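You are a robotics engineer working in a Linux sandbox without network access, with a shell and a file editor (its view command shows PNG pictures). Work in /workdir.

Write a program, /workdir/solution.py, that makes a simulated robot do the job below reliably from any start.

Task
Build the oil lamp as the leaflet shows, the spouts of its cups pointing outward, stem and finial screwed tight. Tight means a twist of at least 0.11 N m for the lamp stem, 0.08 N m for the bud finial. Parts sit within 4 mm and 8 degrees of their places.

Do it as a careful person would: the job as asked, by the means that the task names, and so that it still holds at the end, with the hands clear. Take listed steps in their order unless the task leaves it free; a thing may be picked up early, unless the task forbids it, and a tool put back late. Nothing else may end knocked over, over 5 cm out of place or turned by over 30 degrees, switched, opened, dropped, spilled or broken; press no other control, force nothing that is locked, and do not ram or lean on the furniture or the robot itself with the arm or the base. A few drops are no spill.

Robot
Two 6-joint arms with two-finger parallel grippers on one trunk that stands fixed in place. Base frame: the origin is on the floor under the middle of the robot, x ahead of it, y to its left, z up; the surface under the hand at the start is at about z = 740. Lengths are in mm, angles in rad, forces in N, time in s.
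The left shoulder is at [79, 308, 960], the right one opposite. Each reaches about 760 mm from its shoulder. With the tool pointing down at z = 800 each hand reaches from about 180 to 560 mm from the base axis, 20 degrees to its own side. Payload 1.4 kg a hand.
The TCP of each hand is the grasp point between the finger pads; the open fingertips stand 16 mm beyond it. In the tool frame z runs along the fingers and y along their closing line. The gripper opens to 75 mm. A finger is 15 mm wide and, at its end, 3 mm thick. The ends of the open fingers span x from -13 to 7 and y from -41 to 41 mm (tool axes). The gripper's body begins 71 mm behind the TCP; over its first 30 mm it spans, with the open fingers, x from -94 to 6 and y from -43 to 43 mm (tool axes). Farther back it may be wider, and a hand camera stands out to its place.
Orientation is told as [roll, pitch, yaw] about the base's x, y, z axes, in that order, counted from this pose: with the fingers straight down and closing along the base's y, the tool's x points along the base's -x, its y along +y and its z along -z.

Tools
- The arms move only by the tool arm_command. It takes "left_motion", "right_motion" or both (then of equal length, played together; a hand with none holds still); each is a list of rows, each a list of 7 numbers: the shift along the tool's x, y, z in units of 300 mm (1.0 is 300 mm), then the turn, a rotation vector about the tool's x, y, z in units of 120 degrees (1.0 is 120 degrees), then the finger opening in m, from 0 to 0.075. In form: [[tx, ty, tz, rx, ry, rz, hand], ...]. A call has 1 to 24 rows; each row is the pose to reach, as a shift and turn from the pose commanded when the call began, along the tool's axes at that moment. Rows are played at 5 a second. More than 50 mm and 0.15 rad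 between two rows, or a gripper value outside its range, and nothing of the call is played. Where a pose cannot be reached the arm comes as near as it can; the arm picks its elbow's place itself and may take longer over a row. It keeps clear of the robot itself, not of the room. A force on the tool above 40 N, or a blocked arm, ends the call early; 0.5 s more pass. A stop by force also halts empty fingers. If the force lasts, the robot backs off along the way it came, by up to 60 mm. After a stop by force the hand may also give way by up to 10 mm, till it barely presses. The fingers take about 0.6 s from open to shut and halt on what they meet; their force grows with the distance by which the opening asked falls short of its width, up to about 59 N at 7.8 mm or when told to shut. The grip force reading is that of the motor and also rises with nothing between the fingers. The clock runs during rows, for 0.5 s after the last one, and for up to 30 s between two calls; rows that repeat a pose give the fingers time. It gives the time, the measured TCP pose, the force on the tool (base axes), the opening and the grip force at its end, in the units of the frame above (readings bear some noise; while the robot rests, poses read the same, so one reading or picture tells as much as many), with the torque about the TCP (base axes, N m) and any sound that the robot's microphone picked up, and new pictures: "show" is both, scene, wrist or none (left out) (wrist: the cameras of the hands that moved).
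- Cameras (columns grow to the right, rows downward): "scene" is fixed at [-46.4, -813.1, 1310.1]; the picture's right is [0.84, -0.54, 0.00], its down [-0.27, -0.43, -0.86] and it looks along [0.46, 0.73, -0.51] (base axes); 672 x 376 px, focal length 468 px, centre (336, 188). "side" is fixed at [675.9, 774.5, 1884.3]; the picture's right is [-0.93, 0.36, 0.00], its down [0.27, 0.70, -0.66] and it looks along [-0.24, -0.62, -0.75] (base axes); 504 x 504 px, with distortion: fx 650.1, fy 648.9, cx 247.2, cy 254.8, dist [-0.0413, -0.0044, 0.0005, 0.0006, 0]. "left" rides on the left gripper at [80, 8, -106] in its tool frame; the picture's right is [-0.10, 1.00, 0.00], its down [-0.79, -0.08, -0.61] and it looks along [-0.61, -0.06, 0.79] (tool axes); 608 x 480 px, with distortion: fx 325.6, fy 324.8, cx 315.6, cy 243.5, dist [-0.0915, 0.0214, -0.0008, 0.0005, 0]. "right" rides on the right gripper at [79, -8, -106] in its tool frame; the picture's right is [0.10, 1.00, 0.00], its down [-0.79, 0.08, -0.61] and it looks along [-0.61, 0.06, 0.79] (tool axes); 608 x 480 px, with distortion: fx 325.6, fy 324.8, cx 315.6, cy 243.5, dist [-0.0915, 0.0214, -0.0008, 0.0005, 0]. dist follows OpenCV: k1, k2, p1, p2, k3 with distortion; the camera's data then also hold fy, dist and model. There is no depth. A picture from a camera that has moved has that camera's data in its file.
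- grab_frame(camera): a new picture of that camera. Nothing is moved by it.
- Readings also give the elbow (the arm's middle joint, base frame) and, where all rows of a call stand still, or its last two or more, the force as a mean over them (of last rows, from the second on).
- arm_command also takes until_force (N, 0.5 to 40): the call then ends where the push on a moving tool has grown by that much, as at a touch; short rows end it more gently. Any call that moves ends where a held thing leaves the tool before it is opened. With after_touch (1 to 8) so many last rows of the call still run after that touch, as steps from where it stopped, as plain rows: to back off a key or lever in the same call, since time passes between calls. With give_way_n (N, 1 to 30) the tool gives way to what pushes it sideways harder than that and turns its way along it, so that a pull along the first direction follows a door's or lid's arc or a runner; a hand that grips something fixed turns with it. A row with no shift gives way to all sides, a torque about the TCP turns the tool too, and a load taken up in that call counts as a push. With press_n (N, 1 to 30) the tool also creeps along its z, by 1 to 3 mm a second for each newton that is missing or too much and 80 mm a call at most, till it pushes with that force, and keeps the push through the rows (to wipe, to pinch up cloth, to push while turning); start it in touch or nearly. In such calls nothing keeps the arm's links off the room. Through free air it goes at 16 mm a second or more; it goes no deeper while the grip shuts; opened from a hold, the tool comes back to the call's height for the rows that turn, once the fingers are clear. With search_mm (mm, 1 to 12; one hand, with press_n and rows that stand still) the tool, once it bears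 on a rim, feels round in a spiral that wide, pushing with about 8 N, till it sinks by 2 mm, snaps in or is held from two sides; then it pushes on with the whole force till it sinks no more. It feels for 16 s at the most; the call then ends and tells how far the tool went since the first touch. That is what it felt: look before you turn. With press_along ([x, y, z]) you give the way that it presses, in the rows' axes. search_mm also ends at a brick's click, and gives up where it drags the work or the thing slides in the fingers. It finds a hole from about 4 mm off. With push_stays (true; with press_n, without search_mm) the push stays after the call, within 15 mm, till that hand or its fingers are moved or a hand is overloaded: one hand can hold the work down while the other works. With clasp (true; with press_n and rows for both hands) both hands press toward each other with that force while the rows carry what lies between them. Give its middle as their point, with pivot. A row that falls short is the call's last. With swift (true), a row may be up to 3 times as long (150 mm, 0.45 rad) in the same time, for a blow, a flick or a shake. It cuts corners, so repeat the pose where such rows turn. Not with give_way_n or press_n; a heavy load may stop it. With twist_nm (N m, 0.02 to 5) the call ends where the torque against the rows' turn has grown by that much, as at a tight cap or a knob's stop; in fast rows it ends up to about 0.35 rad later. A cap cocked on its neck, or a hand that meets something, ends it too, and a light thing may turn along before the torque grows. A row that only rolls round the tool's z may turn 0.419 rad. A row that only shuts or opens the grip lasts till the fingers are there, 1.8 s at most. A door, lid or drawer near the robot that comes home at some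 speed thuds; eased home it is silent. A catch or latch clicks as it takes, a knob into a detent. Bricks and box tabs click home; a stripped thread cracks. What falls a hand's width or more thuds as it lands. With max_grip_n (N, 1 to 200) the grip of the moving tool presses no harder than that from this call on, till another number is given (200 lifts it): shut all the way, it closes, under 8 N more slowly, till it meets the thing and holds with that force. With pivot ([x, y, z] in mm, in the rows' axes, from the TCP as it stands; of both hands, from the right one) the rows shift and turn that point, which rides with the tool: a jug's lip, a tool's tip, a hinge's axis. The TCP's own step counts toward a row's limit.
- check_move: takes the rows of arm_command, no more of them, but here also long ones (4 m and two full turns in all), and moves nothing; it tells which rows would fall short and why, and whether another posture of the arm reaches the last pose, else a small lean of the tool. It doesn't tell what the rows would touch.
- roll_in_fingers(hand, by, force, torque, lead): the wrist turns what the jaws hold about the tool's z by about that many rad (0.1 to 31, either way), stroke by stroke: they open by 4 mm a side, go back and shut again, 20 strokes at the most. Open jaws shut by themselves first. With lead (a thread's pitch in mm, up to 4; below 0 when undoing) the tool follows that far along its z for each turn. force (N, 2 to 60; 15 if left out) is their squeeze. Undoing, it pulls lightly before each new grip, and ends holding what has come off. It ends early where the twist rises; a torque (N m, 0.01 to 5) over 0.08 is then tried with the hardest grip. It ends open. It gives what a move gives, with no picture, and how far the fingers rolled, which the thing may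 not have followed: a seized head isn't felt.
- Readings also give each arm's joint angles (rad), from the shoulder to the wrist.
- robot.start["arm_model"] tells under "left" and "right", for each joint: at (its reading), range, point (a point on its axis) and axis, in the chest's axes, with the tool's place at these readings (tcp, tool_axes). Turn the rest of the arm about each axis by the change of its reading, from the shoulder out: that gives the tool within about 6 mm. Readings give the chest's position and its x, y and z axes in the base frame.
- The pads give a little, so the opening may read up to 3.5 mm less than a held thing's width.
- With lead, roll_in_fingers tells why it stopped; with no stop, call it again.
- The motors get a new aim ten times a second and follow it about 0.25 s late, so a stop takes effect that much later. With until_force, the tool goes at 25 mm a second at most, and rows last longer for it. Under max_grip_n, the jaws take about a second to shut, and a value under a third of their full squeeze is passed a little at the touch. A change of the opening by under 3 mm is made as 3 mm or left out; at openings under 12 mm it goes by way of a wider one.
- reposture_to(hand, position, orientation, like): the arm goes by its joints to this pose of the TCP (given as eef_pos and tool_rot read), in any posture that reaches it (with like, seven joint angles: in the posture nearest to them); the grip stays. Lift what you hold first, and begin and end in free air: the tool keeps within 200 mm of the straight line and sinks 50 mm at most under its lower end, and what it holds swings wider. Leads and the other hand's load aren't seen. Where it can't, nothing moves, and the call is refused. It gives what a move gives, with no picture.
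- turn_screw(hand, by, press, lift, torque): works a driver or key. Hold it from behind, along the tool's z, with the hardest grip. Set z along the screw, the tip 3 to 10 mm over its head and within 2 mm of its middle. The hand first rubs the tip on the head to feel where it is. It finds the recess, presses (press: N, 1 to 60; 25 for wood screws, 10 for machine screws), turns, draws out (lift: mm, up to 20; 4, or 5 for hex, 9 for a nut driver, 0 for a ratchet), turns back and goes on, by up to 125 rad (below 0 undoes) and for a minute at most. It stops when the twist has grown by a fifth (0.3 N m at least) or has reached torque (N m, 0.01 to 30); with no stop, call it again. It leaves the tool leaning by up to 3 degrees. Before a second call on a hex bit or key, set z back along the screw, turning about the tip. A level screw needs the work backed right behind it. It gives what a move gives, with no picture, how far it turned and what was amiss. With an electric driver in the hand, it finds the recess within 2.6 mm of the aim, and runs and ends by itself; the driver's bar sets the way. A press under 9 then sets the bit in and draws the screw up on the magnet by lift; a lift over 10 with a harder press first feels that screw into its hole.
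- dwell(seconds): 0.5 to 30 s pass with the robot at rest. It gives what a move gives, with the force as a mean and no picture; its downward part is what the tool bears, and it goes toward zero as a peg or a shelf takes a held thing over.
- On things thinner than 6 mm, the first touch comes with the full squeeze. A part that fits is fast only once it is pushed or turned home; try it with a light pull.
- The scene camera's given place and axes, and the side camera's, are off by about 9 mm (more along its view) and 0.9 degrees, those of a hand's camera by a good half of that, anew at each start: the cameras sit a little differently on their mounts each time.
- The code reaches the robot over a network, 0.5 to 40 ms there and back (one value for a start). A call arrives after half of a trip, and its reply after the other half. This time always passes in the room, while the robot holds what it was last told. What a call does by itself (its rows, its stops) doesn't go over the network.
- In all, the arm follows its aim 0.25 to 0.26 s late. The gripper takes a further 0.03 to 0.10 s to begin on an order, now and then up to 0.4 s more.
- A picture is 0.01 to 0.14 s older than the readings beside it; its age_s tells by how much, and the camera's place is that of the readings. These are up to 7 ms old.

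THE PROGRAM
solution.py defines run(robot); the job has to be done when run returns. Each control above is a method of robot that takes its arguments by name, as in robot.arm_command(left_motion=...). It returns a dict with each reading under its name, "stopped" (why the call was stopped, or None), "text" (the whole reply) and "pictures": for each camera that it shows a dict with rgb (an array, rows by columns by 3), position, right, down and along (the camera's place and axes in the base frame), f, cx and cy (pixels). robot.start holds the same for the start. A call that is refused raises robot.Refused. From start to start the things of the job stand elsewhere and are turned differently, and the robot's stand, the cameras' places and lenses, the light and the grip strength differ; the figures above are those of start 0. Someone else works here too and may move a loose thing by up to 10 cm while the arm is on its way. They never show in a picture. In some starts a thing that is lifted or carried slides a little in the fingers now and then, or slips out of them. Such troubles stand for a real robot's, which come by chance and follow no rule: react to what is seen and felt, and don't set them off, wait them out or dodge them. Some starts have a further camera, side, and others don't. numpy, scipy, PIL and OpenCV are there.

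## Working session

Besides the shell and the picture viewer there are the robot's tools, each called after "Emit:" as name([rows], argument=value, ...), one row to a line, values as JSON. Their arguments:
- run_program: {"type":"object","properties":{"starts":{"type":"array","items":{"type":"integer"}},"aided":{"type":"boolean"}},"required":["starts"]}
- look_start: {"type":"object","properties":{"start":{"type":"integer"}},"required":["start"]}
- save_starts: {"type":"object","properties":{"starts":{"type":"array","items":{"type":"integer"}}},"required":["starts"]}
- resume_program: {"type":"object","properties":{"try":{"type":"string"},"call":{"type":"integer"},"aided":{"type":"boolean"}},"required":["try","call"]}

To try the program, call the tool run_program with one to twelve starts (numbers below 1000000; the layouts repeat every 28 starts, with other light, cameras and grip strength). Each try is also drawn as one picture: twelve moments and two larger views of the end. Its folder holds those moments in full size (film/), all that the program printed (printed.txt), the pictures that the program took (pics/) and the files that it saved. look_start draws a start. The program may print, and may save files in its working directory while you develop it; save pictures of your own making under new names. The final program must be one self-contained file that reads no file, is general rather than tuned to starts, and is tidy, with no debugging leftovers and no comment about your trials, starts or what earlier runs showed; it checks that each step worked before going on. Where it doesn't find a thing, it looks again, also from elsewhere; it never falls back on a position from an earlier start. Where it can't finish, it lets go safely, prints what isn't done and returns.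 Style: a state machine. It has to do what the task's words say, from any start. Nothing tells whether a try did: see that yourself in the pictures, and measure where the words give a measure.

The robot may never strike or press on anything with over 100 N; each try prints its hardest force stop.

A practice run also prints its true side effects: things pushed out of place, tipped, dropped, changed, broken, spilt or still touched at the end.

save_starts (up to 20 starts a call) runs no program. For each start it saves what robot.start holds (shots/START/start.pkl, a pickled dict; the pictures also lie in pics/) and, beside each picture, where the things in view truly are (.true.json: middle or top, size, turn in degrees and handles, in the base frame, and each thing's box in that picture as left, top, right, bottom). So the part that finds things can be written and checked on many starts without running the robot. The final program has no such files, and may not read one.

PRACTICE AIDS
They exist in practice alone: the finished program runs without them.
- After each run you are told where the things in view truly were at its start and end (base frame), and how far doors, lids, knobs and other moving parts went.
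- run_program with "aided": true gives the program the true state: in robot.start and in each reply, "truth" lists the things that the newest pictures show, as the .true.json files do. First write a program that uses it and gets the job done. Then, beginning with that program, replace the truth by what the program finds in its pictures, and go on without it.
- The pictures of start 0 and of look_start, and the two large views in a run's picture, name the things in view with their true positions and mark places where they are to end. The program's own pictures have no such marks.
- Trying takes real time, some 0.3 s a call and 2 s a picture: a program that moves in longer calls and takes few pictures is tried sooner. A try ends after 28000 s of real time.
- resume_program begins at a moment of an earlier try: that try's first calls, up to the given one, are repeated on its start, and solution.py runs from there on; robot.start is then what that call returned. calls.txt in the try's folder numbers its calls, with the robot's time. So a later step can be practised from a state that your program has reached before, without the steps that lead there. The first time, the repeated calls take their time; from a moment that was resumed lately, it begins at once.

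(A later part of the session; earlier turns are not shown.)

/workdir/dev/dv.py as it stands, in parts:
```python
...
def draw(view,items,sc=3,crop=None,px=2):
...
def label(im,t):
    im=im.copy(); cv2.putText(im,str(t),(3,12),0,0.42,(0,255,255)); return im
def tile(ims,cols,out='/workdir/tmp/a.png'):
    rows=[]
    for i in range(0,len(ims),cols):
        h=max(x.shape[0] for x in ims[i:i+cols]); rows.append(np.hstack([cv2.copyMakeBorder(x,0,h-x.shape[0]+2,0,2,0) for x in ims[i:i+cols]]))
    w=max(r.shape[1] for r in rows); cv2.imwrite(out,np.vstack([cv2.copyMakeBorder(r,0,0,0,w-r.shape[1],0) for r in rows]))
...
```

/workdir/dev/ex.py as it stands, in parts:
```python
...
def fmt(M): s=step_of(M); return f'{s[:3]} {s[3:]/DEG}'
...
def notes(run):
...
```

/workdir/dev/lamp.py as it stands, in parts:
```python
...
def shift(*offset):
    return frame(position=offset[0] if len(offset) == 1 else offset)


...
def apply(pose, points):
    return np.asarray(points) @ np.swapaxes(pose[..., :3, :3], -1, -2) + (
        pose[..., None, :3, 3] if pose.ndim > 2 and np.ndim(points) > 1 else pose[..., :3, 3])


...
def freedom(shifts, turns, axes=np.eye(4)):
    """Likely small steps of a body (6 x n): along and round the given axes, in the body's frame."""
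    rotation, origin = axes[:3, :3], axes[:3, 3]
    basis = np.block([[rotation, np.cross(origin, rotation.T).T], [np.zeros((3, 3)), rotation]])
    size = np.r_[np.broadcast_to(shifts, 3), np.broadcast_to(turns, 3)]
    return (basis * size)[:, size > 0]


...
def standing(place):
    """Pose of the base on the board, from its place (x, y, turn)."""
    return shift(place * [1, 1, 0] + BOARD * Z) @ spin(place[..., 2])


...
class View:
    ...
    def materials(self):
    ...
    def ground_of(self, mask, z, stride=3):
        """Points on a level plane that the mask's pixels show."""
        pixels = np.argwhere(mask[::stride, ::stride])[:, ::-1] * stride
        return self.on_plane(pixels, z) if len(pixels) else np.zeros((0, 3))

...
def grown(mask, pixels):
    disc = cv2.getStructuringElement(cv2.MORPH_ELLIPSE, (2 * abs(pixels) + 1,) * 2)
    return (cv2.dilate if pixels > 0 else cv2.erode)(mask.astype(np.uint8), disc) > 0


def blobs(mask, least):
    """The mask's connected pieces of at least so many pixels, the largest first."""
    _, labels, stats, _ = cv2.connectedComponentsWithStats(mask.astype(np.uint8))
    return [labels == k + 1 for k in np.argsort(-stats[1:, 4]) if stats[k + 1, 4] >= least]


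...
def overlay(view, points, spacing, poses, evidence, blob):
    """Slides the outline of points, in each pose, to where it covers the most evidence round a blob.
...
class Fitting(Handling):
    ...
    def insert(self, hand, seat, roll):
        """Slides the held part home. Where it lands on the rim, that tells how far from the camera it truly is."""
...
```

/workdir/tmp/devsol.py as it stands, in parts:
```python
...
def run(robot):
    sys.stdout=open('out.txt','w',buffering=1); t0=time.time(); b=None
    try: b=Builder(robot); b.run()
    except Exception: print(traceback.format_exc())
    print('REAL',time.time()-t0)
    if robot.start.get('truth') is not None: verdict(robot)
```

```bash
cd /workdir; cat src/30_vision.py; cat tools/brief.py tools/nv.py tools/ins.py
```

```text
# ---------------------------------------------------------------------------------------------
# Matching meshes to pictures
# ---------------------------------------------------------------------------------------------

Fit = namedtuple("Fit", "pose score information count")
Materials = namedtuple("Materials", "felt white metal hidden")


class View:
    """A picture with its camera model and the camera's pose."""

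    def __init__(self, picture, pose=None):
        self.rgb = picture["rgb"]
        self.size = np.array(self.rgb.shape[1::-1])
        self.focal = np.array([picture["f"], picture.get("fy", picture["f"])])
        self.middle = np.array([picture["cx"], picture["cy"]]) - 0.5
        self.dist = np.array(picture.get("dist", np.zeros(5)), float)
        axes = Rotation.from_matrix(np.c_[picture["right"], picture["down"], picture["along"]])
        self.given = frame(axes.as_matrix(), picture["position"])
        self.pose = self.given if pose is None else pose
        self.blockers = []
        self.last_row = self.size[1]
        colour = self.rgb.astype(np.float32)
        soft = cv2.GaussianBlur(colour, (0, 0), 0.7)
        self.red, self.yellow = (np.log((soft[..., k] + 10) / (soft[..., k + 1] + 10)) for k in (0, 1))
        self.light = soft[..., 1]
        yellow = np.minimum(self.yellow + 0.5 * np.clip((self.light - 205) / 30, 0, 1), 0.5)
        self.features = np.dstack([cv2.GaussianBlur(16 * np.sqrt(colour + 8), (0, 0), 0.7), 130 * yellow])

    def pixels(self, local):
        """Pixels of points given in the camera's frame."""
        depth = np.maximum(local[..., 2], 1)
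        x, y = local[..., 0] / depth, local[..., 1] / depth
        k1, k2, p1, p2, k3 = self.dist
        r = np.minimum(x * x + y * y, 4)
        gain = 1 + r * (k1 + r * (k2 + r * k3))
        return np.stack([x * gain + 2 * p1 * x * y + p2 * (r + 2 * x * x),
                         y * gain + 2 * p2 * x * y + p1 * (r + 2 * y * y)], -1) * self.focal + self.middle

    def project(self, points):
        return self.pixels(apply(inv(self.pose), points))

    def inside(self, pixels, margin=4):
        return (pixels > margin).all(-1) & (pixels < [self.size[0] - 1 - margin, self.last_row - 1 - margin]).all(-1)

    def on_plane(self, pixels, z):
        """Where the rays through these pixels meet a level plane."""
        matrix = np.r_[np.c_[np.diag(self.focal), self.middle], [Z]]
        flat = cv2.undistortPoints(np.array(pixels, float).reshape(-1, 1, 2), matrix, self.dist)[:, 0]
        rays = np.c_[flat, np.ones(len(flat))] @ self.pose[:3, :3].T
        return self.pose[:3, 3] + rays * (z - self.pose[2, 3]) / np.minimum(rays[:, 2:], -0.02)

    def silhouette(self, shapes):
        """Mask of the pixels that these (shape, pose) cover."""
        mask = np.zeros(self.light.shape, np.uint8)
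        for shape, pose in shapes:
            local = apply(inv(self.pose) @ pose, shape.points)
            facing = shape.normals @ apply(inv(pose), self.pose[:3, 3]) > shape.levels
            faces = shape.faces[facing & (local[shape.faces, 2] > 20).all(1)]
            for corners in np.round(4 * self.pixels(local)).clip(-1e5, 1e5).astype(np.int32)[faces]:
                cv2.fillConvexPoly(mask, corners, 1, shift=2)
        return mask > 0

    def materials(self):
        felt = (self.red > 0.27) & (self.yellow < 0.1) & (self.light > 35)
        yellow = self.yellow - (np.median(self.yellow[felt]) + 0.02 if felt.sum() > 5000 else 0)
        hidden = grown(self.silhouette(self.blockers), 4)
        hidden[self.last_row:] = True
        white = (self.light > 150) & (yellow < 0.13) & (self.red < 0.13)
        brass = ((yellow > 0.33) | (yellow - self.red > 0.15) & (yellow > 0.2)) & (self.light > 40)
        metal = grown(grown(brass | (self.light > 190) & (self.red < 0.1), 2), -2)
        return Materials(*(mask & ~hidden for mask in (felt, white, metal)), hidden)

    def ground_of(self, mask, z, stride=3):
        """Points on a level plane that the mask's pixels show."""
        pixels = np.argwhere(mask[::stride, ::stride])[:, ::-1] * stride
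        return self.on_plane(pixels, z) if len(pixels) else np.zeros((0, 3))

    def sample(self, mask, points):
        """The mask's values where these points show; False outside the picture."""
        pixels = self.project(points)
        columns, rows = np.round(pixels.clip(0, self.size - 1)).astype(int).T
        return mask[rows, columns] & self.inside(pixels)


def grown(mask, pixels):
    disc = cv2.getStructuringElement(cv2.MORPH_ELLIPSE, (2 * abs(pixels) + 1,) * 2)
    return (cv2.dilate if pixels > 0 else cv2.erode)(mask.astype(np.uint8), disc) > 0


def blobs(mask, least):
    """The mask's connected pieces of at least so many pixels, the largest first."""
    _, labels, stats, _ = cv2.connectedComponentsWithStats(mask.astype(np.uint8))
    return [labels == k + 1 for k in np.argsort(-stats[1:, 4]) if stats[k + 1, 4] >= least]


class Contour:
    """The edges that a view should show of a shape, or of a rigid group of (shape, pose), and those it does show."""

    def __init__(self, view, body, pose, others=(), spacing=3):
        self.view, self.local = view, inv(view.pose) @ pose
        members = [(body, np.eye(4))] if isinstance(body, Shape) else body
        eye = inv(self.local)[:3, 3]
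        outlines = [(place, *shape.outline(apply(inv(place), eye), spacing / view.focal[0])) for shape, place in members]
        points = np.concatenate([apply(place, points) for place, points, _, _ in outlines])
        along = np.concatenate([along @ place[:3, :3].T for place, _, along, _ in outlines])
        outward = np.concatenate([outward @ place[:3, :3].T for place, _, _, outward in outlines])
        seen = apply(self.local, points)
        keep = (seen[:, 2] > 20) & view.inside(view.pixels(seen))
        for shape, place in [*members, *((other, inv(pose) @ place) for other, place in [*view.blockers, *others])]:
            back = inv(place)
            keep[keep] = ~shape.hides(apply(back, eye), apply(back, points[keep]))
        if len(members) == 1: self.src = (members[0][0].src[0][keep], members[0][0].src[1][keep])  #DEV
        self.points, self.seen = points[keep], seen[keep]
        self.pixels = view.pixels(self.seen)
        self.normals = unit(self.motion(along[keep])) @ [[0, -1], [1, 0]]
        side = (self.motion(outward[keep]) * self.normals).sum(1)
        self.normals[side < 0] *= -1
        self.rim = (side != 0) & members[0][0].brass

    def __len__(self):
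        return len(self.points)

    def motion(self, directions):
        return (self.view.pixels(self.seen + 0.01 * directions @ self.local[:3, :3].T) - self.pixels) / 0.01

    def jacobian(self):
        """Pixels across the edge for each unit of a small step of the shape."""
        slide = np.stack([(self.motion(axis) * self.normals).sum(1) for axis in (X, Y, Z)], 1)
        return np.c_[slide, np.cross(self.points, slide)]

    def edges(self, reach):
        """Offsets and weights of the picture's edges across the contour; brass ending counts most."""
        offsets = np.arange(-reach - 0.5, reach + 0.75, 0.5)
        grid = self.pixels[:, None] + offsets[:, None] * self.normals[:, None]
        sideways = (self.normals @ [[0, 1], [-1, 0]])[:, None]
        values = sum(cv2.remap(self.view.features, (grid + k * sideways).astype(np.float32), None,
                               cv2.INTER_LINEAR, borderMode=cv2.BORDER_REPLICATE) for k in (-1.2, 0, 1.2)) / 3
        slope = values[:, 2:] - values[:, :-2]
        fading = np.maximum(-slope[..., 3], 0) * self.rim[:, None]
        strength = np.hypot(norm(slope[..., :3]), fading)
        a, b, c, fading = strength[:, :-2], strength[:, 1:-1], strength[:, 2:], fading[:, 1:-1]
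        peak = (b > a) & (b >= c)
        offsets = offsets[2:-2] + 0.25 * peak * (a - c) / np.minimum(a - 2 * b + c, -1e-6)
        plain = np.where(self.rim[:, None], 0.6, 1)
        weights = peak * b * b / (b * b + 100) * (plain + (1 - plain) * fading ** 2 / (fading ** 2 + 64))
        best = np.argsort(-weights, 1)[:, :max(4, int(0.8 * reach))]
        return np.take_along_axis(offsets, best, 1), np.take_along_axis(weights, best, 1)


def nearest_edges(offsets, weights, guess, blur):
    """Expected offset of each contour point, and how far it can be trusted."""
    likely = weights * np.exp(-0.5 * ((offsets - guess[:, None]) / blur) ** 2)
    total = likely.sum(1)
    trust = total / (total + 0.15) * np.minimum(2 * likely.max(1) + 0.2, 1)
    return (likely * offsets).sum(1) / (total + 1e-9), 0.3 * trust / blur ** 2


def agreement(offsets, weights, guess=0, blur=0.8):
    return (weights * np.exp(-0.5 * ((offsets - np.reshape(guess, (-1, 1))) / blur) ** 2)).max(1)


def search(contour, modes):
    """Best mix of the modes for a contour, by a swarm that narrows step by step."""
    effect = contour.jacobian() @ modes
    reach = float(np.clip(np.ceil(2.5 * norm(effect).max()), 5, 45))
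    offsets, weights = (part.astype(np.float32) for part in contour.edges(reach))
    grid = np.arange(-reach, reach + 0.1, 0.25, dtype=np.float32)
    rows = np.arange(len(effect), dtype=np.int32) * len(grid)
    size = modes.shape[1]
    shake = np.linalg.cholesky(np.linalg.inv(effect.T @ effect / len(effect) + 4 * np.eye(size)))
    swarm = RNG.normal(size=(min(3000, 40 * 3 ** size), size))
    for blur, keep, children in ((2.0, 80, 10), (1.4, 50, 10), (1.0, 25, 14), (0.8, 8, 25), (0.7, 1, 0)):
        table = (weights[..., None] * np.exp(-0.5 * ((offsets[..., None] - grid) / blur) ** 2)).max(1)
        table[:, [0, -1]] = 0
        for spread in (0.5, 0.35):
            moved = swarm.astype(np.float32) @ effect.T.astype(np.float32)
            cells = np.clip((moved + reach) * 4 + 0.5, 0, len(grid) - 1).astype(np.int32) + rows
            merit = table.ravel()[cells].mean(1) - 0.004 * (swarm ** 2).sum(1)
            swarm = swarm[np.argsort(-merit)[:keep]]
            jitter = RNG.normal(size=(len(swarm) * children, size)) @ shake.T * blur * spread
            swarm = np.concatenate([swarm, np.repeat(swarm, children, 0) + jitter])
    return swarm[0]


def fit(view, body, guess, modes, others=(), searches=1):
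    """Pose of a body near a guess, where modes (see freedom) tell how far off the guess may be."""
    mix = np.zeros(modes.shape[1])
    for attempt in range(searches):
        contour = Contour(view, body, guess @ nudge(modes @ mix), others, 4)
        if len(contour) >= 10:
            mix += search(contour, modes / 2 ** attempt) / 2 ** attempt
    for blur in (1.2, 0.9, 0.7):
        contour = Contour(view, body, guess @ nudge(modes @ mix), others)
        if len(contour) < 10:
            return Fit(guess, 0.0, np.zeros((6, 6)), 0)
        offsets, weights = contour.edges(4)
        jacobian = contour.jacobian()
        effect, change = jacobian @ modes, np.zeros(len(mix))
        for _ in range(6):
            wanted, trust = nearest_edges(offsets, weights, effect @ change, blur)
            change = np.linalg.solve((effect.T * trust) @ effect + np.eye(len(mix)), effect.T @ (trust * wanted) - mix)
        mix += change
    score = agreement(offsets, weights, effect @ change).mean()
    return Fit(guess @ nudge(modes @ mix), score, (jacobian.T * trust) @ jacobian, len(contour))



def overlay(view, points, spacing, poses, evidence, blob):
    """Slides the outline of points, in each pose, to where it covers the most evidence round a blob.

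    Gives the poses, moved level, and the evidence that each covers.
    """
    middles = apply(poses, points.mean(0))
    cell = 1.25 * spacing * view.focal[0] / apply(inv(view.pose), middles[0])[2]
    pixels, centres = view.project(apply(poses, points)), view.project(middles)
    reach = int(abs(pixels - centres[:, None]).max() / cell) + 1
    field = np.pad(cv2.resize(evidence, None, fx=1 / cell, fy=1 / cell, interpolation=cv2.INTER_AREA), reach + 2)
    left, top, width, height = (np.array(cv2.boundingRect(blob.astype(np.uint8))) / cell).astype(int)
    field = field[top:top + height + 2 * reach + 5, left:left + width + 2 * reach + 5]
    moved, merits = [], []
    for pose, middle, cells in zip(poses, middles, np.round((pixels - centres[:, None]) / cell).astype(int) + reach):
        outline = np.zeros((2 * reach + 1,) * 2, np.float32)
        outline[cells[:, 1], cells[:, 0]] = 1
        _, merit, _, place = cv2.minMaxLoc(cv2.matchTemplate(field, outline, cv2.TM_CCORR))
        moved.append(shift(view.on_plane((np.add(place, [left, top]) - 1.5) * cell, middle[2])[0] - middle) @ pose)
        merits.append(merit * cell ** 2)
    return np.array(moved), np.array(merits)

"brief.py run [regex to drop] : condensed log"
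import sys,glob,re
f=(glob.glob(f'/workdir/runs/{sys.argv[1]}*')+glob.glob(f'/workdir/mock/{sys.argv[1]}'))[0]+'/out.txt'
keep=sys.argv[2] if len(sys.argv)>2 else r'^(?!\d+s )|s plan|s clear |seat |set down|stroke|unseat|anew|turned|STATE (recover|search|give)'
for l in open(f):
    if re.search(keep,l): print(re.sub(r'\s+',' ',l.strip()).replace('[ ','[')[:170])
"nv.py run cols scale crop|auto|all idx... : draw noted views"
import sys,glob; sys.path.insert(0,'/workdir/dev')
from ex import *
import lamp
V=notes(sys.argv[1]); cols=int(sys.argv[2]); sc=float(sys.argv[3]); crop=sys.argv[4] if sys.argv[4] in('auto','all') else list(map(int,sys.argv[4].split(',')))
idx=[k for a in sys.argv[5:] for k in (range(*map(int,a.split(':'))) if ':' in a else [int(a)])] or range(len(V))
ims=[]
for i in idx:
    if i>=len(V): continue
    v=V[i](); ims.append(label(draw(v,[(getattr(lamp,n),M) for n,M in v.d['items'] if n],sc,crop,3),f"{i} {v.d['tag']}"))
tile(ims,cols)
"ins.py run : the sight after each press, with line-up counts"
import sys,glob,re
f=(glob.glob(f'/workdir/runs/{sys.argv[1]}*')+glob.glob(f'/workdir/mock/{sys.argv[1]}'))[0]+'/out.txt'
L=[re.sub(r'\s+',' ',l.strip()).replace('[ ','[') for l in open(f)]; n=0; last=''
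for i,l in enumerate(L):
    if ' seat ' in l or re.match(r'(?!\d+s )',l) or ' fitted#' in l and 'STATE' in L[min(i+1,len(L)-1)]: print(l[:150])
    elif ' miss ' in l: n+=1; last=l.split('miss')[1]
    elif ' sight#' in l and not any(' miss ' in x for x in L[i+1:i+2]): print('     ',n,last,'->',l.split(' ',1)[1][:120]); n=0
    elif ' held#' in l:
        v=list(map(float,re.findall(r'-?\d+\.\d*',l.split('[',1)[1])))
        if max(map(abs,v[:3]))>1 or max(map(abs,v[3:]))>2: print('   ',l[:110])
```

```bash
cd /workdir; ls runs/036_start47; python tools/brief.py 036_start47 | head -150 | cut -c1-220
```

```text
calls.txt
film
film.png
moves.pkl
notes.pkl
out.txt
pics
printed.txt
solution.py
43s clear cup [485.48 -476.16 764.73] 0.11 inf 2.11
44s set down cup right [431.1 -572.15 749. ] 0.00 0.06 0.00 46
45s clear stem [554.02 -498.24 755.77] 1.43 inf 5.50
47s anew#94 finial 0.31 [542.47 -493.91 759.08] 90.67
49s set down stem right [350.85 -702.58 762.58] 92.70 2.23 2.06 63
51s anew#99 stem 0.24 [357.99 -700.59 769.13] 77.95
lay_down: the stem is not where it was
51s STATE recover
52s plan arm [609.46 -247.19 780.27] right True 0.00 0.86 0.01 0.18 0.00
52s seat arm right 4 0.16 0.00 18.96
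53s plan arm [638.97 -218.15 780.77] right True 0.00 2.07 0.01 0.18 0.00
53s seat arm right 0 0.10 0.00 29.48
56s plan arm [637.95 -212.33 778.77] right False 0.00 2.64 0.02 0.18 0.00
pick: the arm is not where it was
56s STATE recover
57s STATE search
not found: cup
67s plan arm [589.79 -272.38 773.41] right True 0.00 2.43 0.25 0.18 0.00
67s seat arm right 3 0.61 0.00 10.52
69s plan arm [681.23 -180.66 770.31] right False 0.00 3.47 0.25 0.24 0.00
72s anew#198 arm 0.13 [649.03 -146.26 769.61] 104.23
pick: the arm is not where it was
72s STATE recover
73s STATE search
not found: arm, cup
86s plan arm [670.34 -184.16 773.95] right False 0.00 3.05 0.05 0.25 0.00
87s set down arm right [259.68 -437.85 765.3 ] 10.00 1.19 0.25 15
89s anew#284 arm 0.25 [340.99 -459.59 770.19] 113.71
lay_down: the arm is not where it was
89s STATE recover
90s STATE search
not found: arm, cup
119s plan arm [279.46 -467.69 768.17] right True 0.00 0.25 0.00 0.25 0.00
120s seat arm right 1 2.49 0.00 4.85
121s STATE search
138s plan arm [625.1 -152.94 778.58] left True 0.00 inf inf 2.50 0.00
plan: no hand can take the arm as it lies
138s STATE recover
140s STATE search
144s plan arm [655.58 -140.74 758.36] left True 0.00 inf inf 2.50 0.00
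plan: no hand can take the arm as it lies
144s STATE recover
146s STATE search
151s plan arm [624.22 -152.13 778.73] left True 0.00 inf inf 2.50 0.00
plan: no hand can take the arm as it lies
151s STATE recover
152s STATE search
158s plan arm [720.09 -157.06 761.08] left True 0.00 inf inf 2.50 0.00
plan: no hand can take the arm as it lies
158s STATE recover
159s STATE search
not found: arm
178s STATE search
188s plan arm [711.51 -157.09 758.95] left True 0.00 inf inf 2.50 0.00
plan: no hand can take the arm as it lies
188s STATE give_up
Not done: 1 x arm not fitted; 1 x collar not fitted; 1 x stem not fitted; 5 x cup not fitted; 1 x dish not fitted; 1 x finial not fitted
REAL 552.1133053302765
```

```bash
cd /workdir; head -60 runs/036_start47/out.txt | cut -c1-200; python tools/nv.py 036_start47 4 0.75 all 0:12
```

```text
0s STATE survey
1s fingers right 0.74 [ 3.8 -0.04 5.9 ][-0.07 0.32 -0.04]
1s lamp?#0 0.70 184
1s fingers right 0.76 [ 3.81 -0.08 5.86][-0.12 0.31 -0.04]
1s base#1 right 0.62 463 [-8.16 0.73 -0.44][-0.13 -0.21 0.52]
2s fingers right 0.74 [ 3.62 -0.05 5.91][-0.08 0.4 -0.03]
2s base#2 right 0.73 450 [ 1.84 -5.13 -0.17][-0.63 -0.  0.31]
3s base#3 right 0.67 463 [-1.46 -1.25 0.41][ 0.64 -0.23 -0.31]
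3s base#4 right 0.71 377 [0.13 0.93 0.05][-0.24 0.13 -0.15]
4s base#5 right 0.70 463 [0.32 0.3 0.21][-0.35 -0.19 0.16]
4s base#6 right 0.68 467 [-0.11 0.84 1.38][-0.29 -0.18 0.05]
5s base#7 right 0.70 257 [-3.  3.01 -4.41][0.46 0.39 0. ]
5s errors right [-0.0, -0.34, -0.37, 0.38, 0.18, 2.09] [ 4.02 -0.04 6.05][-0.23 0.19 -0.05] [0.03 0.03 0.42 0.03] [ 441.28 -369.96   26.63]
5s fingers left 0.77 [ -2.43 -0.88 -10.13][-0.2 -0.25 -0.6 ]
5s base#8 left 0.16 211 [278.01 46.25 -8.36][ 2.17 -0.43 20.43]
5s fingers left 0.76 [ -2.58 -0.78 -10.48][-0.21 -0.16 -0.51]
6s base#9 left 0.38 248 [-24.34 -35.11  4.48][ 0.18  1.03 -20.07]
6s fingers left 0.69 [ -2.13 -0.65 -10.55][-0.18 -0.34 -0.55]
6s base#10 left 0.35 225 [-34.6 -59.87 -7.74][-0.98 -2.63 -0.11]
6s base#11 left 0.36 238 [-12.94 -53.82 -1.49][-2.63 -1.77 20.97]
7s base#12 left 0.37 247 [-20.93 -39.6  5.77][-1.25 -0.17 23.7 ]
7s base#13 left 0.38 191 [-20.08 -68.26 -3.47][ -3.11 -0.06 -28.29]
7s base#14 left 0.33 223 [-27.38 -60.98 -0.95][-1.7 -2.7 -0.66]
7s base#15 left 0.33 223 [-31.43 -60.66 -4.92][-2.61 -1.73 20.77]
7s base#16 left 0.16 212 [242.37 25.75 -7.07][ 0.55 0.07 -2.91]
8s base#17 left 0.10 254 [ 0.43 -3.72 6.99][0.05 0.18 0.04]
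8s base#18 left 0.17 217 [277.83 48.42 -5.43][ 2.62 -0.07 22.28]
8s errors left [0.0, 0.0, 0.0, 0.0, 0.0, 0.0] [ -2.36 -0.72 -10.37][-0.17 -0.25 -0.5 ] [0. 0. 0. 0.] [ 441.28 -369.96   26.63]
9s part#19 collar 0.69 [566.38 -83.59 758.81] 5.92 179.14 1829.61
9s explored#20 left 130.78 7116.30 167 [5, 0, 1, 5, 1, 1]
9s rack#21 0.00 [ 0.29 -0.69 0.16][ 0.04 -0.01 0.75]
9s rack#22 0.02 [-2.43 1.22 -1.01][-1.16 -0.42 6.69]
9s rack#23 0.01 [-2.5 -5.99 -1.62][-0.13 -0.07 0.71]
9s rack#24 0.21 [ 4.18 11.09 7.2 ][ 0.99 -0.86 1.22]
9s rack#25 0.14 [-0.42 -3.87 -2.3 ][ 0.61 -0.89 3.12]
10s part#26 arm 0.42 [ 646.92 -211.24  772.19] 5.60 -53.30 1354.31
10s part#27 arm 0.45 [ 681.23 -180.66  770.31] 2.39 -49.92 1544.84
10s part#28 stem 0.39 [ 549.91 -489.12  761.26] 103.29 -165.70 1005.26
10s part#29 arm 0.44 [ 616.99 -243.74  769.97] 7.59 -46.04 1114.65
11s part#30 arm 0.40 [ 587.5  -274.07  767.25] 7.93 -46.71 779.61
11s explored#31 right 852.54 3591.20 73 [2, 0, 1, 5, 1, 1]
11s rack#32 0.00 [ 1.11 -3.03 -0.01][-0.1 -0.45 4.91]
11s rack#33 0.06 [0.68 3.58 4.19][-0.04 0.02 2.2 ]
11s part#34 cup 0.67 [ 485.48 -476.16  764.73] 0.92 -136.15 1473.30
12s part#35 finial 0.32 [ 553.99 -501.42  760.33] 89.55 -18.71 774.88
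12s explored#36 right 1731.38 2499.71 57 [2, 0, 1, 4, 1, 1]
12s rack#37 0.00 [ 0.87 -5.9 -2.05][ 0.02 -0.43 4.38]
12s explored#38 right 595.02 2209.11 56 [2, 0, 1, 4, 1, 1]
12s rack#39 0.00 [-0.94 0.41 -0.2 ][ 0.07 -0.03 -0.99]
12s rack#40 0.10 [-1.14 17.84 -3.14][-0.61 -0.94 -2. ]
12s rack#41 0.03 [ 0.32 -12.95  2.47][ 0.29 0.21 11.11]
12s rack#42 0.56 [-2.99 28.  0.07][ 1.24 -0.08 -9.39]
13s part#43 arm 0.39 [ 579.21 -277.41  767.34] 8.05 -43.19 702.84
13s part#44 arm 0.32 [ 711.86 -153.48  758.85] 8.82 -48.07 657.00
13s part#45 finial 0.17 [ 549.38 -256.18  770.26] 0.27 -179.03 113.73
13s explored#46 right 435.18 1805.04 48 [1, 0, 1, 4, 1, 1]
14s rack#47 0.00 [0.06 0.16 0.39][-0.08 -0.01 1.98]
14s rack#48 0.15 [-6.13 10.9  5.64][ 0.18 -0.34 4.7 ]
14s rack#49 0.63 [-5.69 24.82 1.25][ 1.66 -0.43 -9.09]
14s rack#50 0.60 [ 1.11 23.68 1.87][ 1.66 -0.61 -9.12]
```

View /workdir/tmp/a.png

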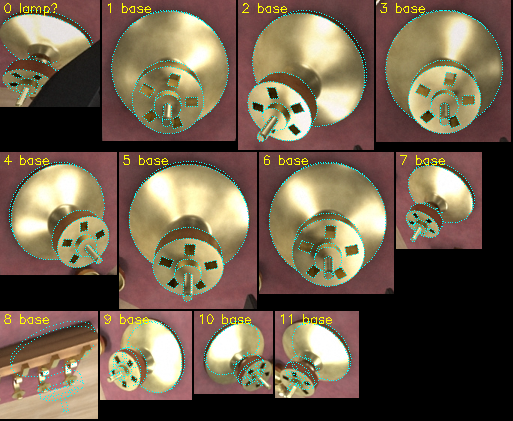

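View /workdir/runs/036_start47/film.png

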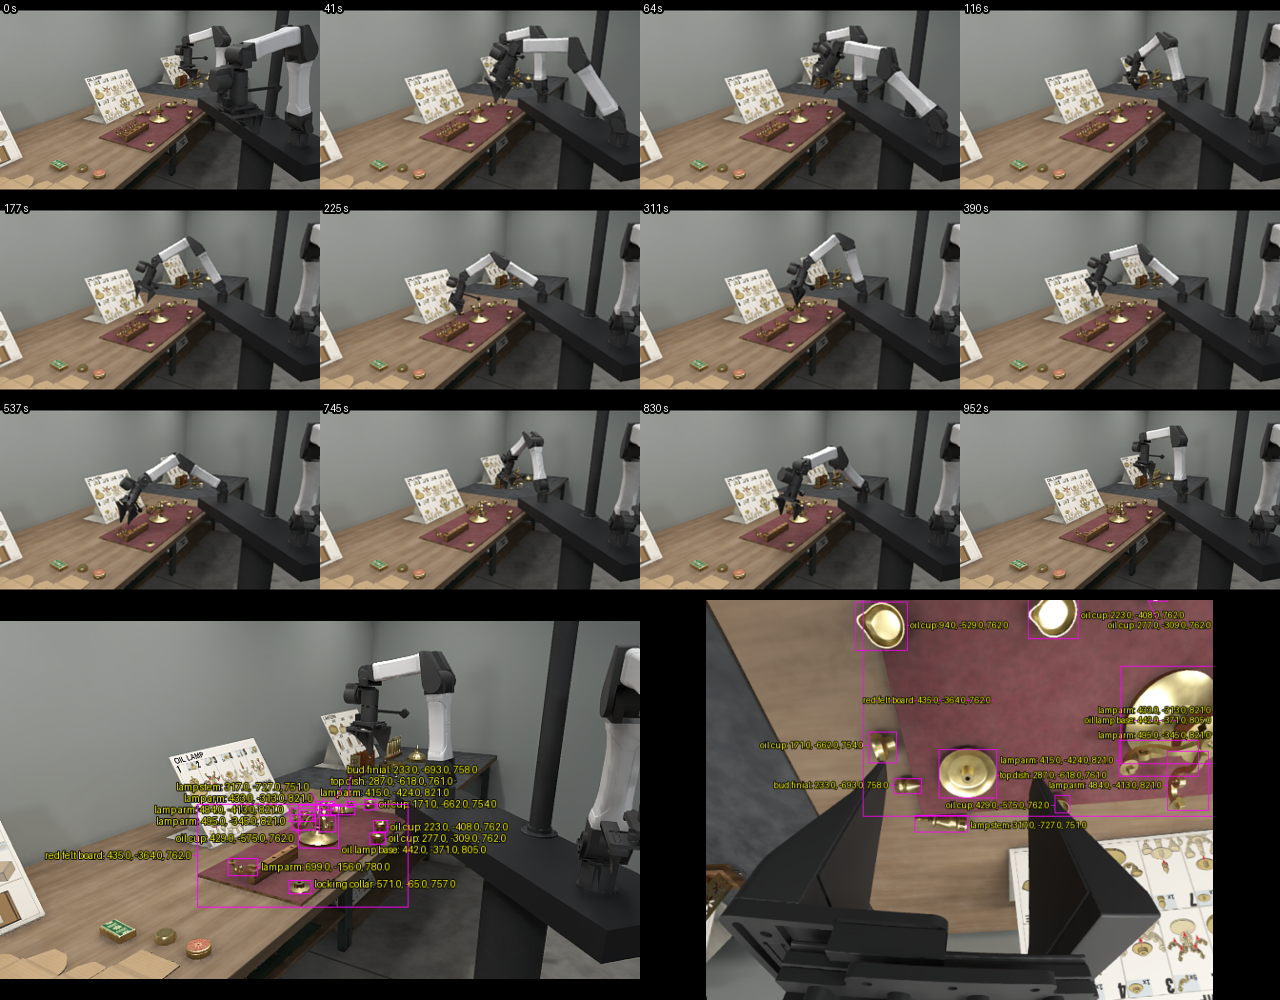

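```bash
cd /workdir; sed -n 1,80p dev/ex.py | cut -c1-220; cat runs/036_start47/printed.txt | head -30 | cut -c1-400
```

```text
"helpers for aided experiments"
from dv import *
def P(p,yaw=0,tilt=0,az=None):
    az=yaw if az is None else az
    return shift(p)@turn(-tilt*DEG*toward(np.array((az+90)*DEG)))@spin(yaw*DEG)@DOWN
def tr(o,name): return [t for t in o.get('truth') or [] if name in t['name']]
def aim_at(h,target,dist,yaw,tilt,az=None):
    R=P([0,0,0],yaw,tilt,az); c=R@h.mount()
    return shift(np.array(target)-c[:3,3]-dist*unit(c[:3,2]-0.25*c[:3,1]))@R
def goto(h,M,hold=2):
    q,r=h.joints_for(M)
    if r<0.0: raise Interrupted(f'unreachable {M[:3,3]}')
    h.sync(); h.follow(q[None],hold=hold)
def finger_fit(h,v):
    b=v.blockers; v.blockers=[]
    f=fit(v,b[0][0],v.tool,freedom([4,4,6],.6*DEG,h.mount()),searches=2); v.blockers=b
    return (h,inv(v.pose)@f.pose,whitening(f.information,freedom(.3,.2*DEG))),f.score
def base_pose(p): return shift(p[0],p[1],BOARD)@spin(p[2])
def fmt(M): s=step_of(M); return f'{s[:3]} {s[3:]/DEG}'
def quick_cal(h,place,n=10):
    S=[];F=[];places=[np.array(place,float)]; c=np.array([*place[:2],800]); az=heading(c-h.shoulder)/DEG; rng=np.random.default_rng(0); k=0
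    while len(S)<n and k<300:
        k+=1; M=aim_at(h,c,rng.uniform(230,300),az+rng.uniform(-100,100),rng.uniform(-8,25),az+rng.uniform(-60,60))
        if h.joints_for(M)[1]<0.05 or M[2,3]<895: continue
        goto(h,M); v=h.look()
        if len(F)<3:
            f,sc=finger_fit(h,v); F.append(f); print('finger',sc,fmt(inv(h.given_mount)@inv(f[1])))
            places=calibrate([h],S,F,places); h.locate(v)
        g=base_pose(places[0]); w=1 if len(S)>2 else 3
        f=fit(v,BASE,g,freedom(4*w,1*DEG*w,shift(0,0,50)),searches=2); print('base',f.score,f.count,fmt(inv(g)@f.pose))
        if f.score>0.4:
            S.append((h,0,v.joints,inv(v.pose)@f.pose,whitening(f.information,freedom(.5,.15*DEG,inv(f.pose)@v.tool))))
            t=time.time(); places=calibrate([h],S,F,places)
    print('errors',h.errors[:6]/DEG,h.errors[6:9],h.errors[9:]/DEG,places,time.time()-t)
    return places[0]
def setup(robot,cal,start=27):
    now=robot.start; robot.start=pickle.load(open(f'/workdir/shots/{start}/start.pkl','rb'))
    h=Hand(robot,'left'); h.other=Hand(robot,'right'); robot.start=now; h.reply=h.other.reply=now
    h.errors,p,_,_=pickle.load(open(cal,'rb')); h.aim=h.joints
    h.asked=h.reading('opening') if h.reading('gripper_force')<8 else 0
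    return h,p
LOG=[]
def keep(v,tag,**kw):
    LOG.append(dict(tag=tag,pic=dict(rgb=v.rgb,f=v.focal[0],fy=v.focal[1],cx=v.middle[0]+.5,cy=v.middle[1]+.5,dist=v.dist,right=v.given[:3,0],down=v.given[:3,1],along=v.given[:3,2],position=v.given[:3,3]),pose=v.pose,too
    pickle.dump(LOG,open('views.pkl','wb'))
def views(f):
    V=[]
    for d in pickle.load(open(f,'rb')):
        v=View(d['pic'],d['pose']); v.tool=d['tool']; v.opening=d['opening']; v.last_row=345; v.blockers=[(finger_shape(v.opening),v.tool)]; v.d=d; V.append(v)
    return V
def settle(h,M,n=4,tol=0.7):
    for i in range(n):
        e=step_of(inv(M)@h.tool); print('   settle',e[:3],e[3:]/DEG)
        if norm(e[:3])<tol and norm(e[3:])<0.012: break
        if i==n-1: break
        d=h.joints_for(M)[0]-h.joints; off=h.aim-h.joints
        lead=np.where(abs(d)>0.003,np.where(off*np.sign(d)>0.8*h.DRAG,off,np.sign(d)*h.DRAG*0.9),off-d)
        h.play((h.joints+d+lead)[None],1)
def show(o,h,tag=''): print(tag,{k:v for k,v in o.items() if k not in('text','pictures','truth') and not k.startswith(('left','right','chest'))},'tool',h.tool[:3,3],'F',o['left_contact_force'],o['left_moment'],'open',o['
class Rig:
    def __init__(s,h,B,shape,H,name,seat):
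        s.h,s.B,s.shape,s.H,s.name,s.seat=h,B,shape,H,name,seat; s.extra=[]
    def see(s,tag=None,hs=.4):
        h=s.h; v=h.look(); o=[(sh,s.B@M) for sh,M in s.extra]
        f=fit(v,BASE,s.B,freedom(2,[.3*DEG,.3*DEG,1.5*DEG],shift(0,0,70)),[(s.shape,v.tool@s.H)]+o); s.B=f.pose
        g=fit(v,s.shape,v.tool@s.H,freedom(hs,1*DEG),[(BASE,s.B)]+o); s.H=inv(v.tool)@g.pose
        e=step_of(inv(s.B@s.seat)@g.pose)
        if tag: keep(v,tag,items=[(s.name,g.pose),('BASE',s.B)]); print(f'  {tag} sc {f.score:.2f} {g.score:.2f} rel',e[:3],e[3:]/DEG,'H',s.H[:3,3],'B',s.B[:3,3],round(heading(s.B[:3,0])/DEG,1))
        return e
    def goal(s,d,yaw=0): return s.B@s.seat@shift(d)@spin(yaw*DEG)@inv(s.H)
def tipjac(h,tip):
    q=h.joints; T0=h.tool; J=h.kinematics.jacobian(q+h.deviation(q)); w=T0[:3,:3]@J[3:]; v=T0[:3,:3]@J[:3]+np.cross(w.T,tip-T0[:3,3]).T
    return v,w
BREAK=np.array([.007,.026,.016,.0125,.011,.0125])
def align(g,tip,depth,off=(0,0),tol=.45,yaw=True,n=8,say=True):
    h=g.h; extra=np.zeros(6); last=None; log=[]
    rest=h.joints; h.play(rest[None],0)
    for i in range(n):
        g.see(); Pp=h.tool@g.H; S=g.B@g.seat; t=apply(Pp,tip); m=apply(S,np.add(tip,[*off,depth])); v,w=tipjac(h,t)
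        ya=step_of(S@inv(Pp))[5] if yaw else 0
```

```bash
cd /workdir; grep -n "def notes" -A22 dev/ex.py | cut -c1-250; cat dev/dv.py | head -50 | cut -c1-220
```

```text
100:def notes(run):
101-    import glob
102-    f=open((glob.glob(f'/workdir/runs/{run}*')+glob.glob(f'/workdir/mock/{run}'))[0]+'/notes.pkl','rb'); out=[]
103-    def mk(d):
104-        v=View({**d['pic'],'rgb':cv2.imdecode(d['pic']['jpg'],1)},d['pose']); v.tool=d['tool']; v.joints=d['joints']; v.opening=d['opening']; v.last_row=345; v.blockers=[(finger_shape(v.opening),v.tool)]; v.d=d; return v
105-    while True:
106-        try: d=pickle.load(f)
107-        except EOFError: return out
108-        out.append(lambda d=d: mk(d))
109-def bench27(robot,cls):
110-    now=robot.start; robot.start=pickle.load(open('/workdir/shots/27/start.pkl','rb')); w=cls(robot); robot.start=now
111-    for h in w.hands: h.reply=now; h.aim=h.joints; h.asked=h.reading('opening') if h.reading('gripper_force')<8 else 0
112-    w.hands[0].errors,p,_,_=pickle.load(open('/workdir/tmp/cal27.pkl','rb')); w.away={w.hands[1]}; w.hands=w.hands[:1]
113-    b=w.bench; b.lamp=Part(BASES,base_pose(p)); b.board=shift(p[0]-10,p[1],749)@spin(p[2]); w.site=Site(p,p)
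114-    b.fitted=[Part(ARMS,shift(19.5,0,HUB_TOP)@turn(2*DEG*Y))]
115-    b.loose=[Part(ARMS,b.board@M) for M in RACK_SEATS[1:]]
116-    def put(k,x,y,az=0,lean=0): b.loose.append(Part(k,k.resting(spin(az*DEG)@turn(Y*lean*DEG),np.array([x-5,y-2,749.]))))
117-    put(COLLARS,239,289); put(STEMS,237,44,129.7,92.7); put(FINIALS,418,-39,30,90); put(DISHES,434,-201)
118-    for x,y,a in((328,-64,114),(386,-342,20),(240,-226,-63),(501,88,64),(246,-39,-84)): put(CUPS,x,y,a)
119-    b.clutter=np.array([[560+h*.45,y,740+h] for y in range(-250,250,10) for h in range(0,300,10)],float)
120-    return w
121-class FakeRobot:
122-    def __init__(s,start): s.start=start
import sys,pickle,inspect,os,time,json
sys.path.insert(0,'/workdir/tools')
from lamp import *
np.set_printoptions(precision=2,suppress=True,linewidth=200)
COL=[(255,255,0),(0,255,0),(255,0,255),(255,80,0),(0,160,255)]
def draw(view,items,sc=3,crop=None,px=2):
    im=cv2.resize(view.rgb[:,:,::-1],None,fx=sc,fy=sc,interpolation=cv2.INTER_CUBIC); U=[]
    for k,(shape,M) in enumerate(items):
        uv=Contour(view,shape,M,[o for j,o in enumerate(items) if j!=k],px).pixels; U.append(uv)
        for u in (uv+0.5)*sc-0.5: im[int(round(u[1])),int(round(u[0]))]=COL[k%5]
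    if isinstance(crop,str):
        u=U[0] if crop=='auto' else np.concatenate(U)
        crop=[*np.maximum(u.min(0)-12,0).astype(int),*(u.max(0)+12).astype(int)] if len(u) else None
    if crop is not None: im=im[int(crop[1]*sc):int(crop[3]*sc),int(crop[0]*sc):int(crop[2]*sc)]
    return im
def label(im,t):
    im=im.copy(); cv2.putText(im,str(t),(3,12),0,0.42,(0,255,255)); return im
def tile(ims,cols,out='/workdir/tmp/a.png'):
    rows=[]
    for i in range(0,len(ims),cols):
        h=max(x.shape[0] for x in ims[i:i+cols]); rows.append(np.hstack([cv2.copyMakeBorder(x,0,h-x.shape[0]+2,0,2,0) for x in ims[i:i+cols]]))
    w=max(r.shape[1] for r in rows); cv2.imwrite(out,np.vstack([cv2.copyMakeBorder(r,0,0,0,w-r.shape[1],0) for r in rows]))
def slab(view,M,x0,x1,z0,z1,sc=8,face=True,y=0,gain=1.0):
    if face: M=M@spin(heading(apply(inv(M),view.pose[:3,3]))+np.pi/2)
    A,B=np.meshgrid(np.arange(x0,x1,1/sc),np.arange(z1,z0,-1/sc))
    uv=view.project(apply(M,np.stack([A,0*A+y,B],-1)))
    im=np.clip(cv2.remap(view.rgb[:,:,::-1],uv.astype(np.float32),None,cv2.INTER_CUBIC)*float(gain),0,255).astype(np.uint8)
    for x in range(int(np.ceil(x0/5))*5,int(x1),5):
        for z in range(int(np.ceil(z0/5))*5,int(z1),5):
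            cv2.circle(im,(int((x-x0)*sc),int((z1-z)*sc)),1,(255,255,0) if x%10==0 and z%10==0 else (255,0,0),-1)
            if x==int(np.ceil(x0/5))*5 and z%10==0: cv2.putText(im,str(z),(0,int((z1-z)*sc)+4),0,0.4,(0,255,255))
        if x%10==0: cv2.putText(im,str(x),(int((x-x0)*sc)-8,im.shape[0]-4),0,0.4,(0,255,255))
    return im
def refine(build,par,views,poses,fixed=(),sigs=(2,1.5,1,1,0.8,0.7,0.7),others=None,sd=2,prior=(30,30,30,.3,.3,.3),quiet=False):
    par=dict(par); names=[k for k in par if k not in fixed]; poses=list(poses); p0=np.array([par[k] for k in names],float); m=len(names)
    for sig in sigs:
        S=build(**par); dS=[build(**{**par,k:par[k]+0.01}) for k in names]
        dV=np.array([(d.points-S.points)/0.01 for d in dS]); dL=np.array([(d.lines-S.lines)/0.01 for d in dS]); rows=[]
        for i,(v,M) in enumerate(zip(views,poses)):
            c=Contour(v,S,M,others[i] if others else (),2); k,u=c.src
            seg=np.zeros((m,len(k),2,3)); seg[:,k>=0]=dV[:,S.edges[k[k>=0]]]
            if (k<0).any(): seg[:,k<0]=dL[:,-1-k[k<0]]
            dP=seg[:,:,0]*(1-u[:,None])+seg[:,:,1]*u[:,None]; J=c.jacobian()
            rows.append((np.c_[(dP*J[None,:,:3]).sum(2).T,J],*c.edges(2.5*sig+2)))
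        x=np.zeros(m+6*len(views)); cur=np.array([par[k] for k in names],float)
        for it in range(5):
            A=np.diag(np.r_[np.ones(m)/sd**2,np.tile(1/np.array(prior,float)**2,len(views))]); b=np.zeros(len(x)); b[:m]=(p0-cur)/sd**2; sc=[]
            for i,(J,pos,w) in enumerate(rows):
                ix=np.r_[:m,m+6*i:m+6*i+6]; r=J@x[ix]; d,k=nearest_edges(pos,w,r,sig)
                A[np.ix_(ix,ix)]+=(J.T*k)@J; b[ix]+=J.T@(k*d); sc.append(agreement(pos,w,r).mean())
```

```bash
cd /workdir; cat > tmp/t1.py <<'E'
import sys; sys.path.insert(0,'/workdir/dev')
from ex import *
V=notes('036_start47')
def spot(view,modesf,searches=3,rounds=1):
    body=[(BASE,np.eye(4))]; materials=view.materials
    points=BASE.skin; turns=np.arange(0,72,24)*DEG; best=Fit(None,0,None,0)
    for blob in blobs(materials.metal,1500)[:3]:
        if materials.felt[grown(blob,6)&~grown(blob,3)].mean()>0.35:
            middle=view.ground_of(blob,BOARD+30).mean(0)
            poses=standing(np.c_[np.tile(middle[:2],(len(turns),1)),turns])
            evidence=np.where(blob,1,-0.7*~(materials.metal|materials.hidden)).astype(np.float32)
            for _ in range(2): poses,merits=overlay(view,points,4,poses,evidence,blob)
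            for pose in poses[np.argsort(-merits)[:3]]:
                for r in range(rounds):
                    found=fit(view,body,pose,modesf(view,pose),searches=searches); pose=found.pose
                if found.count>120 and found.score>best.score: best=found
    return best
def m0(view,pose): return freedom([5,5,7],[0.035,0.035,0.12],shift(0,0,40))
def m1(view,pose):
    ray=apply(inv(pose),view.pose[:3,3])-40*Z
    return np.c_[freedom([4,4,4],[0.06,0.06,0.15],shift(0,0,40)),np.r_[0.05*ray,0,0,0]]
ims=[]
for i in range(8,19):
    v=V[i](); out=[]
    for m,r in((m0,1),(m1,1),(m1,2)):
        f=spot(v,m,3,r); out.append(f'{f.score:.2f} {f.count} '+(fmt(f.pose) if f.pose is not None else ''))
    print(i,v.pose[:3,3],[b.sum() for b in blobs(v.materials.metal,600)[:3]],*out,sep='\n    ')
    ims.append(label(draw(v,[(BASE,f.pose)] if f.pose is not None else [],0.55),i))
tile(ims,4)
E
python tmp/t1.py
```

```text
8
    [ 264.84  -43.12 1031.02]
    [np.int64(21826), np.int64(8064), np.int64(6868)]
    0.16 216 [ 667.73 -206.85  741.53] [ 0.22  0.73 47.48]
    0.17 203 [ 677.85 -205.84  735.45] [ 1.36  0.17 50.33]
    0.17 198 [ 679.76 -202.48  734.  ] [ 3.78 -0.15 54.9 ]
9
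    [ 192.31 -245.86 1127.54]
    [np.int64(64181), np.int64(7313), np.int64(3312)]
    0.37 250 [ 436.27 -412.76  751.32] [0.21 1.44 7.09]
    0.73 266 [ 421.94 -407.71  778.81] [-5.87  3.74 28.06]
    0.73 266 [ 421.9  -407.7   778.89] [-5.92  3.73 28.16]
10
    [ 422.61  -50.92 1085.85]
    [np.int64(38986), np.int64(6768), np.int64(764)]
    0.35 224 [ 436.76 -438.16  742.56] [-0.18 -2.72  6.45]
    0.67 252 [ 432.18 -406.4   782.84] [-5.69  3.16 27.78]
    0.67 255 [ 432.14 -406.38  782.85] [-5.76  3.26 27.98]
11
    [ 179.18 -161.1  1060.43]
    [np.int64(23753), np.int64(7406), np.int64(2161)]
    0.35 236 [ 453.73 -423.71  747.06] [-1.53 -2.4  48.4 ]
    0.68 264 [ 424.72 -404.88  782.39] [-6.12  3.35 28.16]
    0.68 264 [ 424.67 -404.85  782.43] [-6.16  3.38 28.04]
12
    [ 177.59 -205.91 1093.25]
    [np.int64(35653), np.int64(8026), np.int64(3436)]
    0.37 245 [ 442.9  -416.08  751.53] [-1.09 -1.04 -3.05]
    0.68 265 [ 423.06 -406.44  779.63] [-6.    3.56 27.85]
    0.70 265 [ 422.94 -406.36  779.78] [-6.    3.62 28.28]
13
    [ 148.61  -63.72 1095.87]
    [np.int64(17136), np.int64(4577), np.int64(3391)]
    0.38 191 [ 455.31 -439.87  743.75] [-1.44 -2.18 44.98]
    0.68 213 [ 421.33 -409.14  784.35] [-6.04  3.37 26.76]
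    0.68 215 [ 421.28 -409.12  784.42] [-6.12  3.42 27.48]
14
    [ 331.42  -34.68 1037.76]
    [np.int64(23050), np.int64(6311), np.int64(4851)]
    0.31 220 [ 443.69 -444.55  740.97] [-0.31  1.27 25.87]
    0.66 254 [ 429.4  -403.52  782.57] [-6.01  3.16 27.49]
    0.66 252 [ 429.36 -403.43  782.65] [-6.07  3.23 27.67]
15
    [ 379.93  -33.48 1057.83]
    [np.int64(29182), np.int64(6482), np.int64(2610)]
    0.34 224 [ 439.93 -436.18  746.38] [-1.51 -3.19 -0.22]
    0.65 254 [ 430.61 -403.05  781.94] [-5.77  3.08 28.23]
    0.65 252 [ 430.53 -403.03  781.99] [-5.87  3.09 28.12]
16
    [ 234.89  -76.6  1026.92]
    [np.int64(24327), np.int64(6493), np.int64(1982)]
    0.17 206 [ 674.3  -202.5   739.41] [ 2.66 -0.11 -1.5 ]
    0.17 215 [ 646.65 -198.55  757.14] [ 3.06 -0.83 49.21]
    0.18 204 [ 677.44 -202.35  737.75] [ 3.5  -1.72 26.2 ]
17
    [ 198.66 -115.65 1037.81]
    [np.int64(24481), np.int64(4569), np.int64(1692)]
    0.00 0 
    0.00 0 
    0.00 0 
18
    [ 277.27  -47.6  1031.43]
    [np.int64(25230), np.int64(8178), np.int64(3313)]
    0.17 218 [ 667.7  -202.21  743.66] [ 2.45  0.65 48.89]
    0.16 223 [ 667.64 -202.03  743.93] [ 2.53  1.2  29.73]
    0.18 219 [ 669.51 -201.66  742.69] [ 3.37  0.27 51.05]
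```

View /workdir/tmp/a.png

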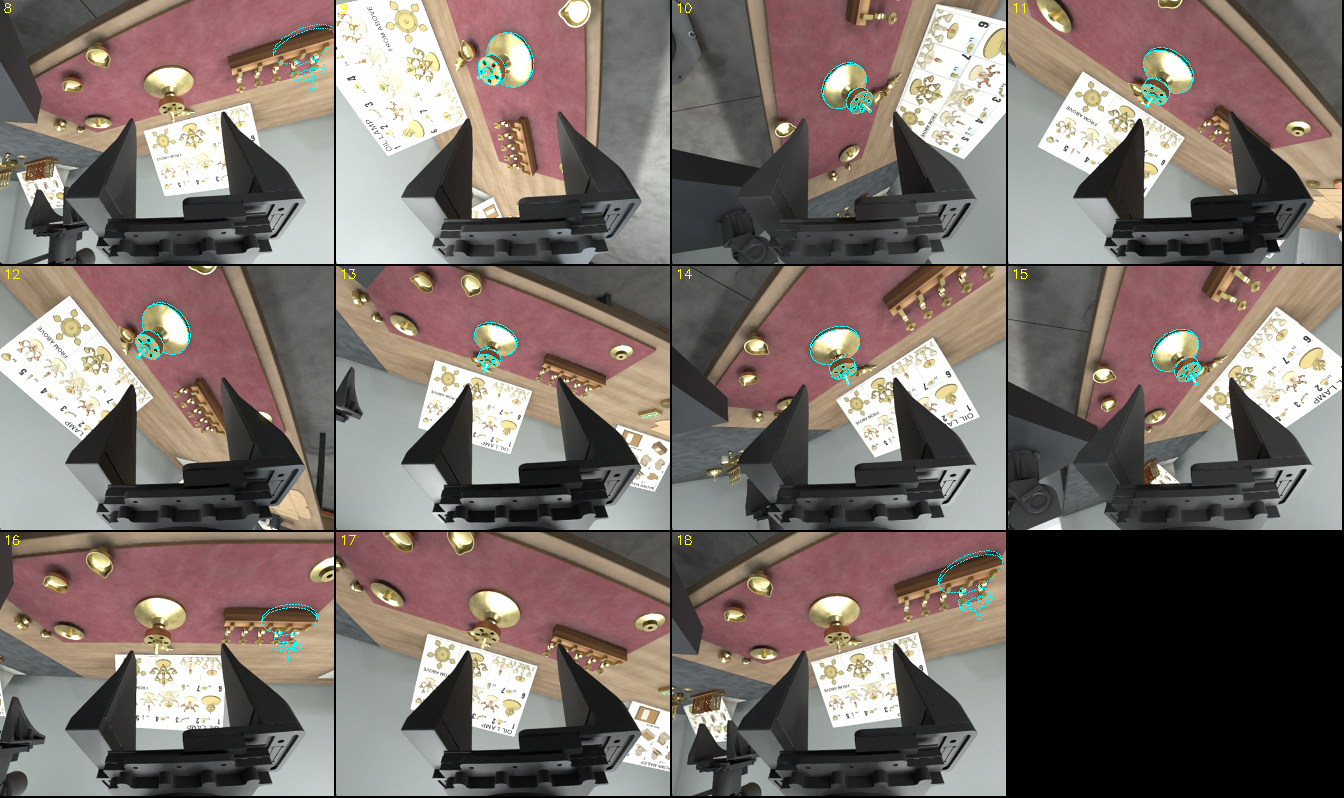

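```bash
cd /workdir; cat > tmp/t2.py <<'E'
import sys; sys.path.insert(0,'/workdir/dev')
from ex import *
import glob
ims=[]
for run,idx in(('036_start47',(8,9,31,36)),('036_start29',(2,9,12,20)),('036_start33',(2,9,12,20)),('036_start55',(2,9,12,20))):
    V=notes(run)
    for i in idx:
        v=V[i](); m=v.materials; im=v.rgb[:,:,::-1].copy(); im[m.metal]=im[m.metal]*0.5+np.array([128,128,0])*1.0*0.9
        ims.append(label(cv2.resize(im[:345],None,fx=.55,fy=.55,interpolation=cv2.INTER_AREA),f'{run[-2:]} {i}'))
tile(ims,4)
E
python tmp/t2.py
```

```text
(no output)
```

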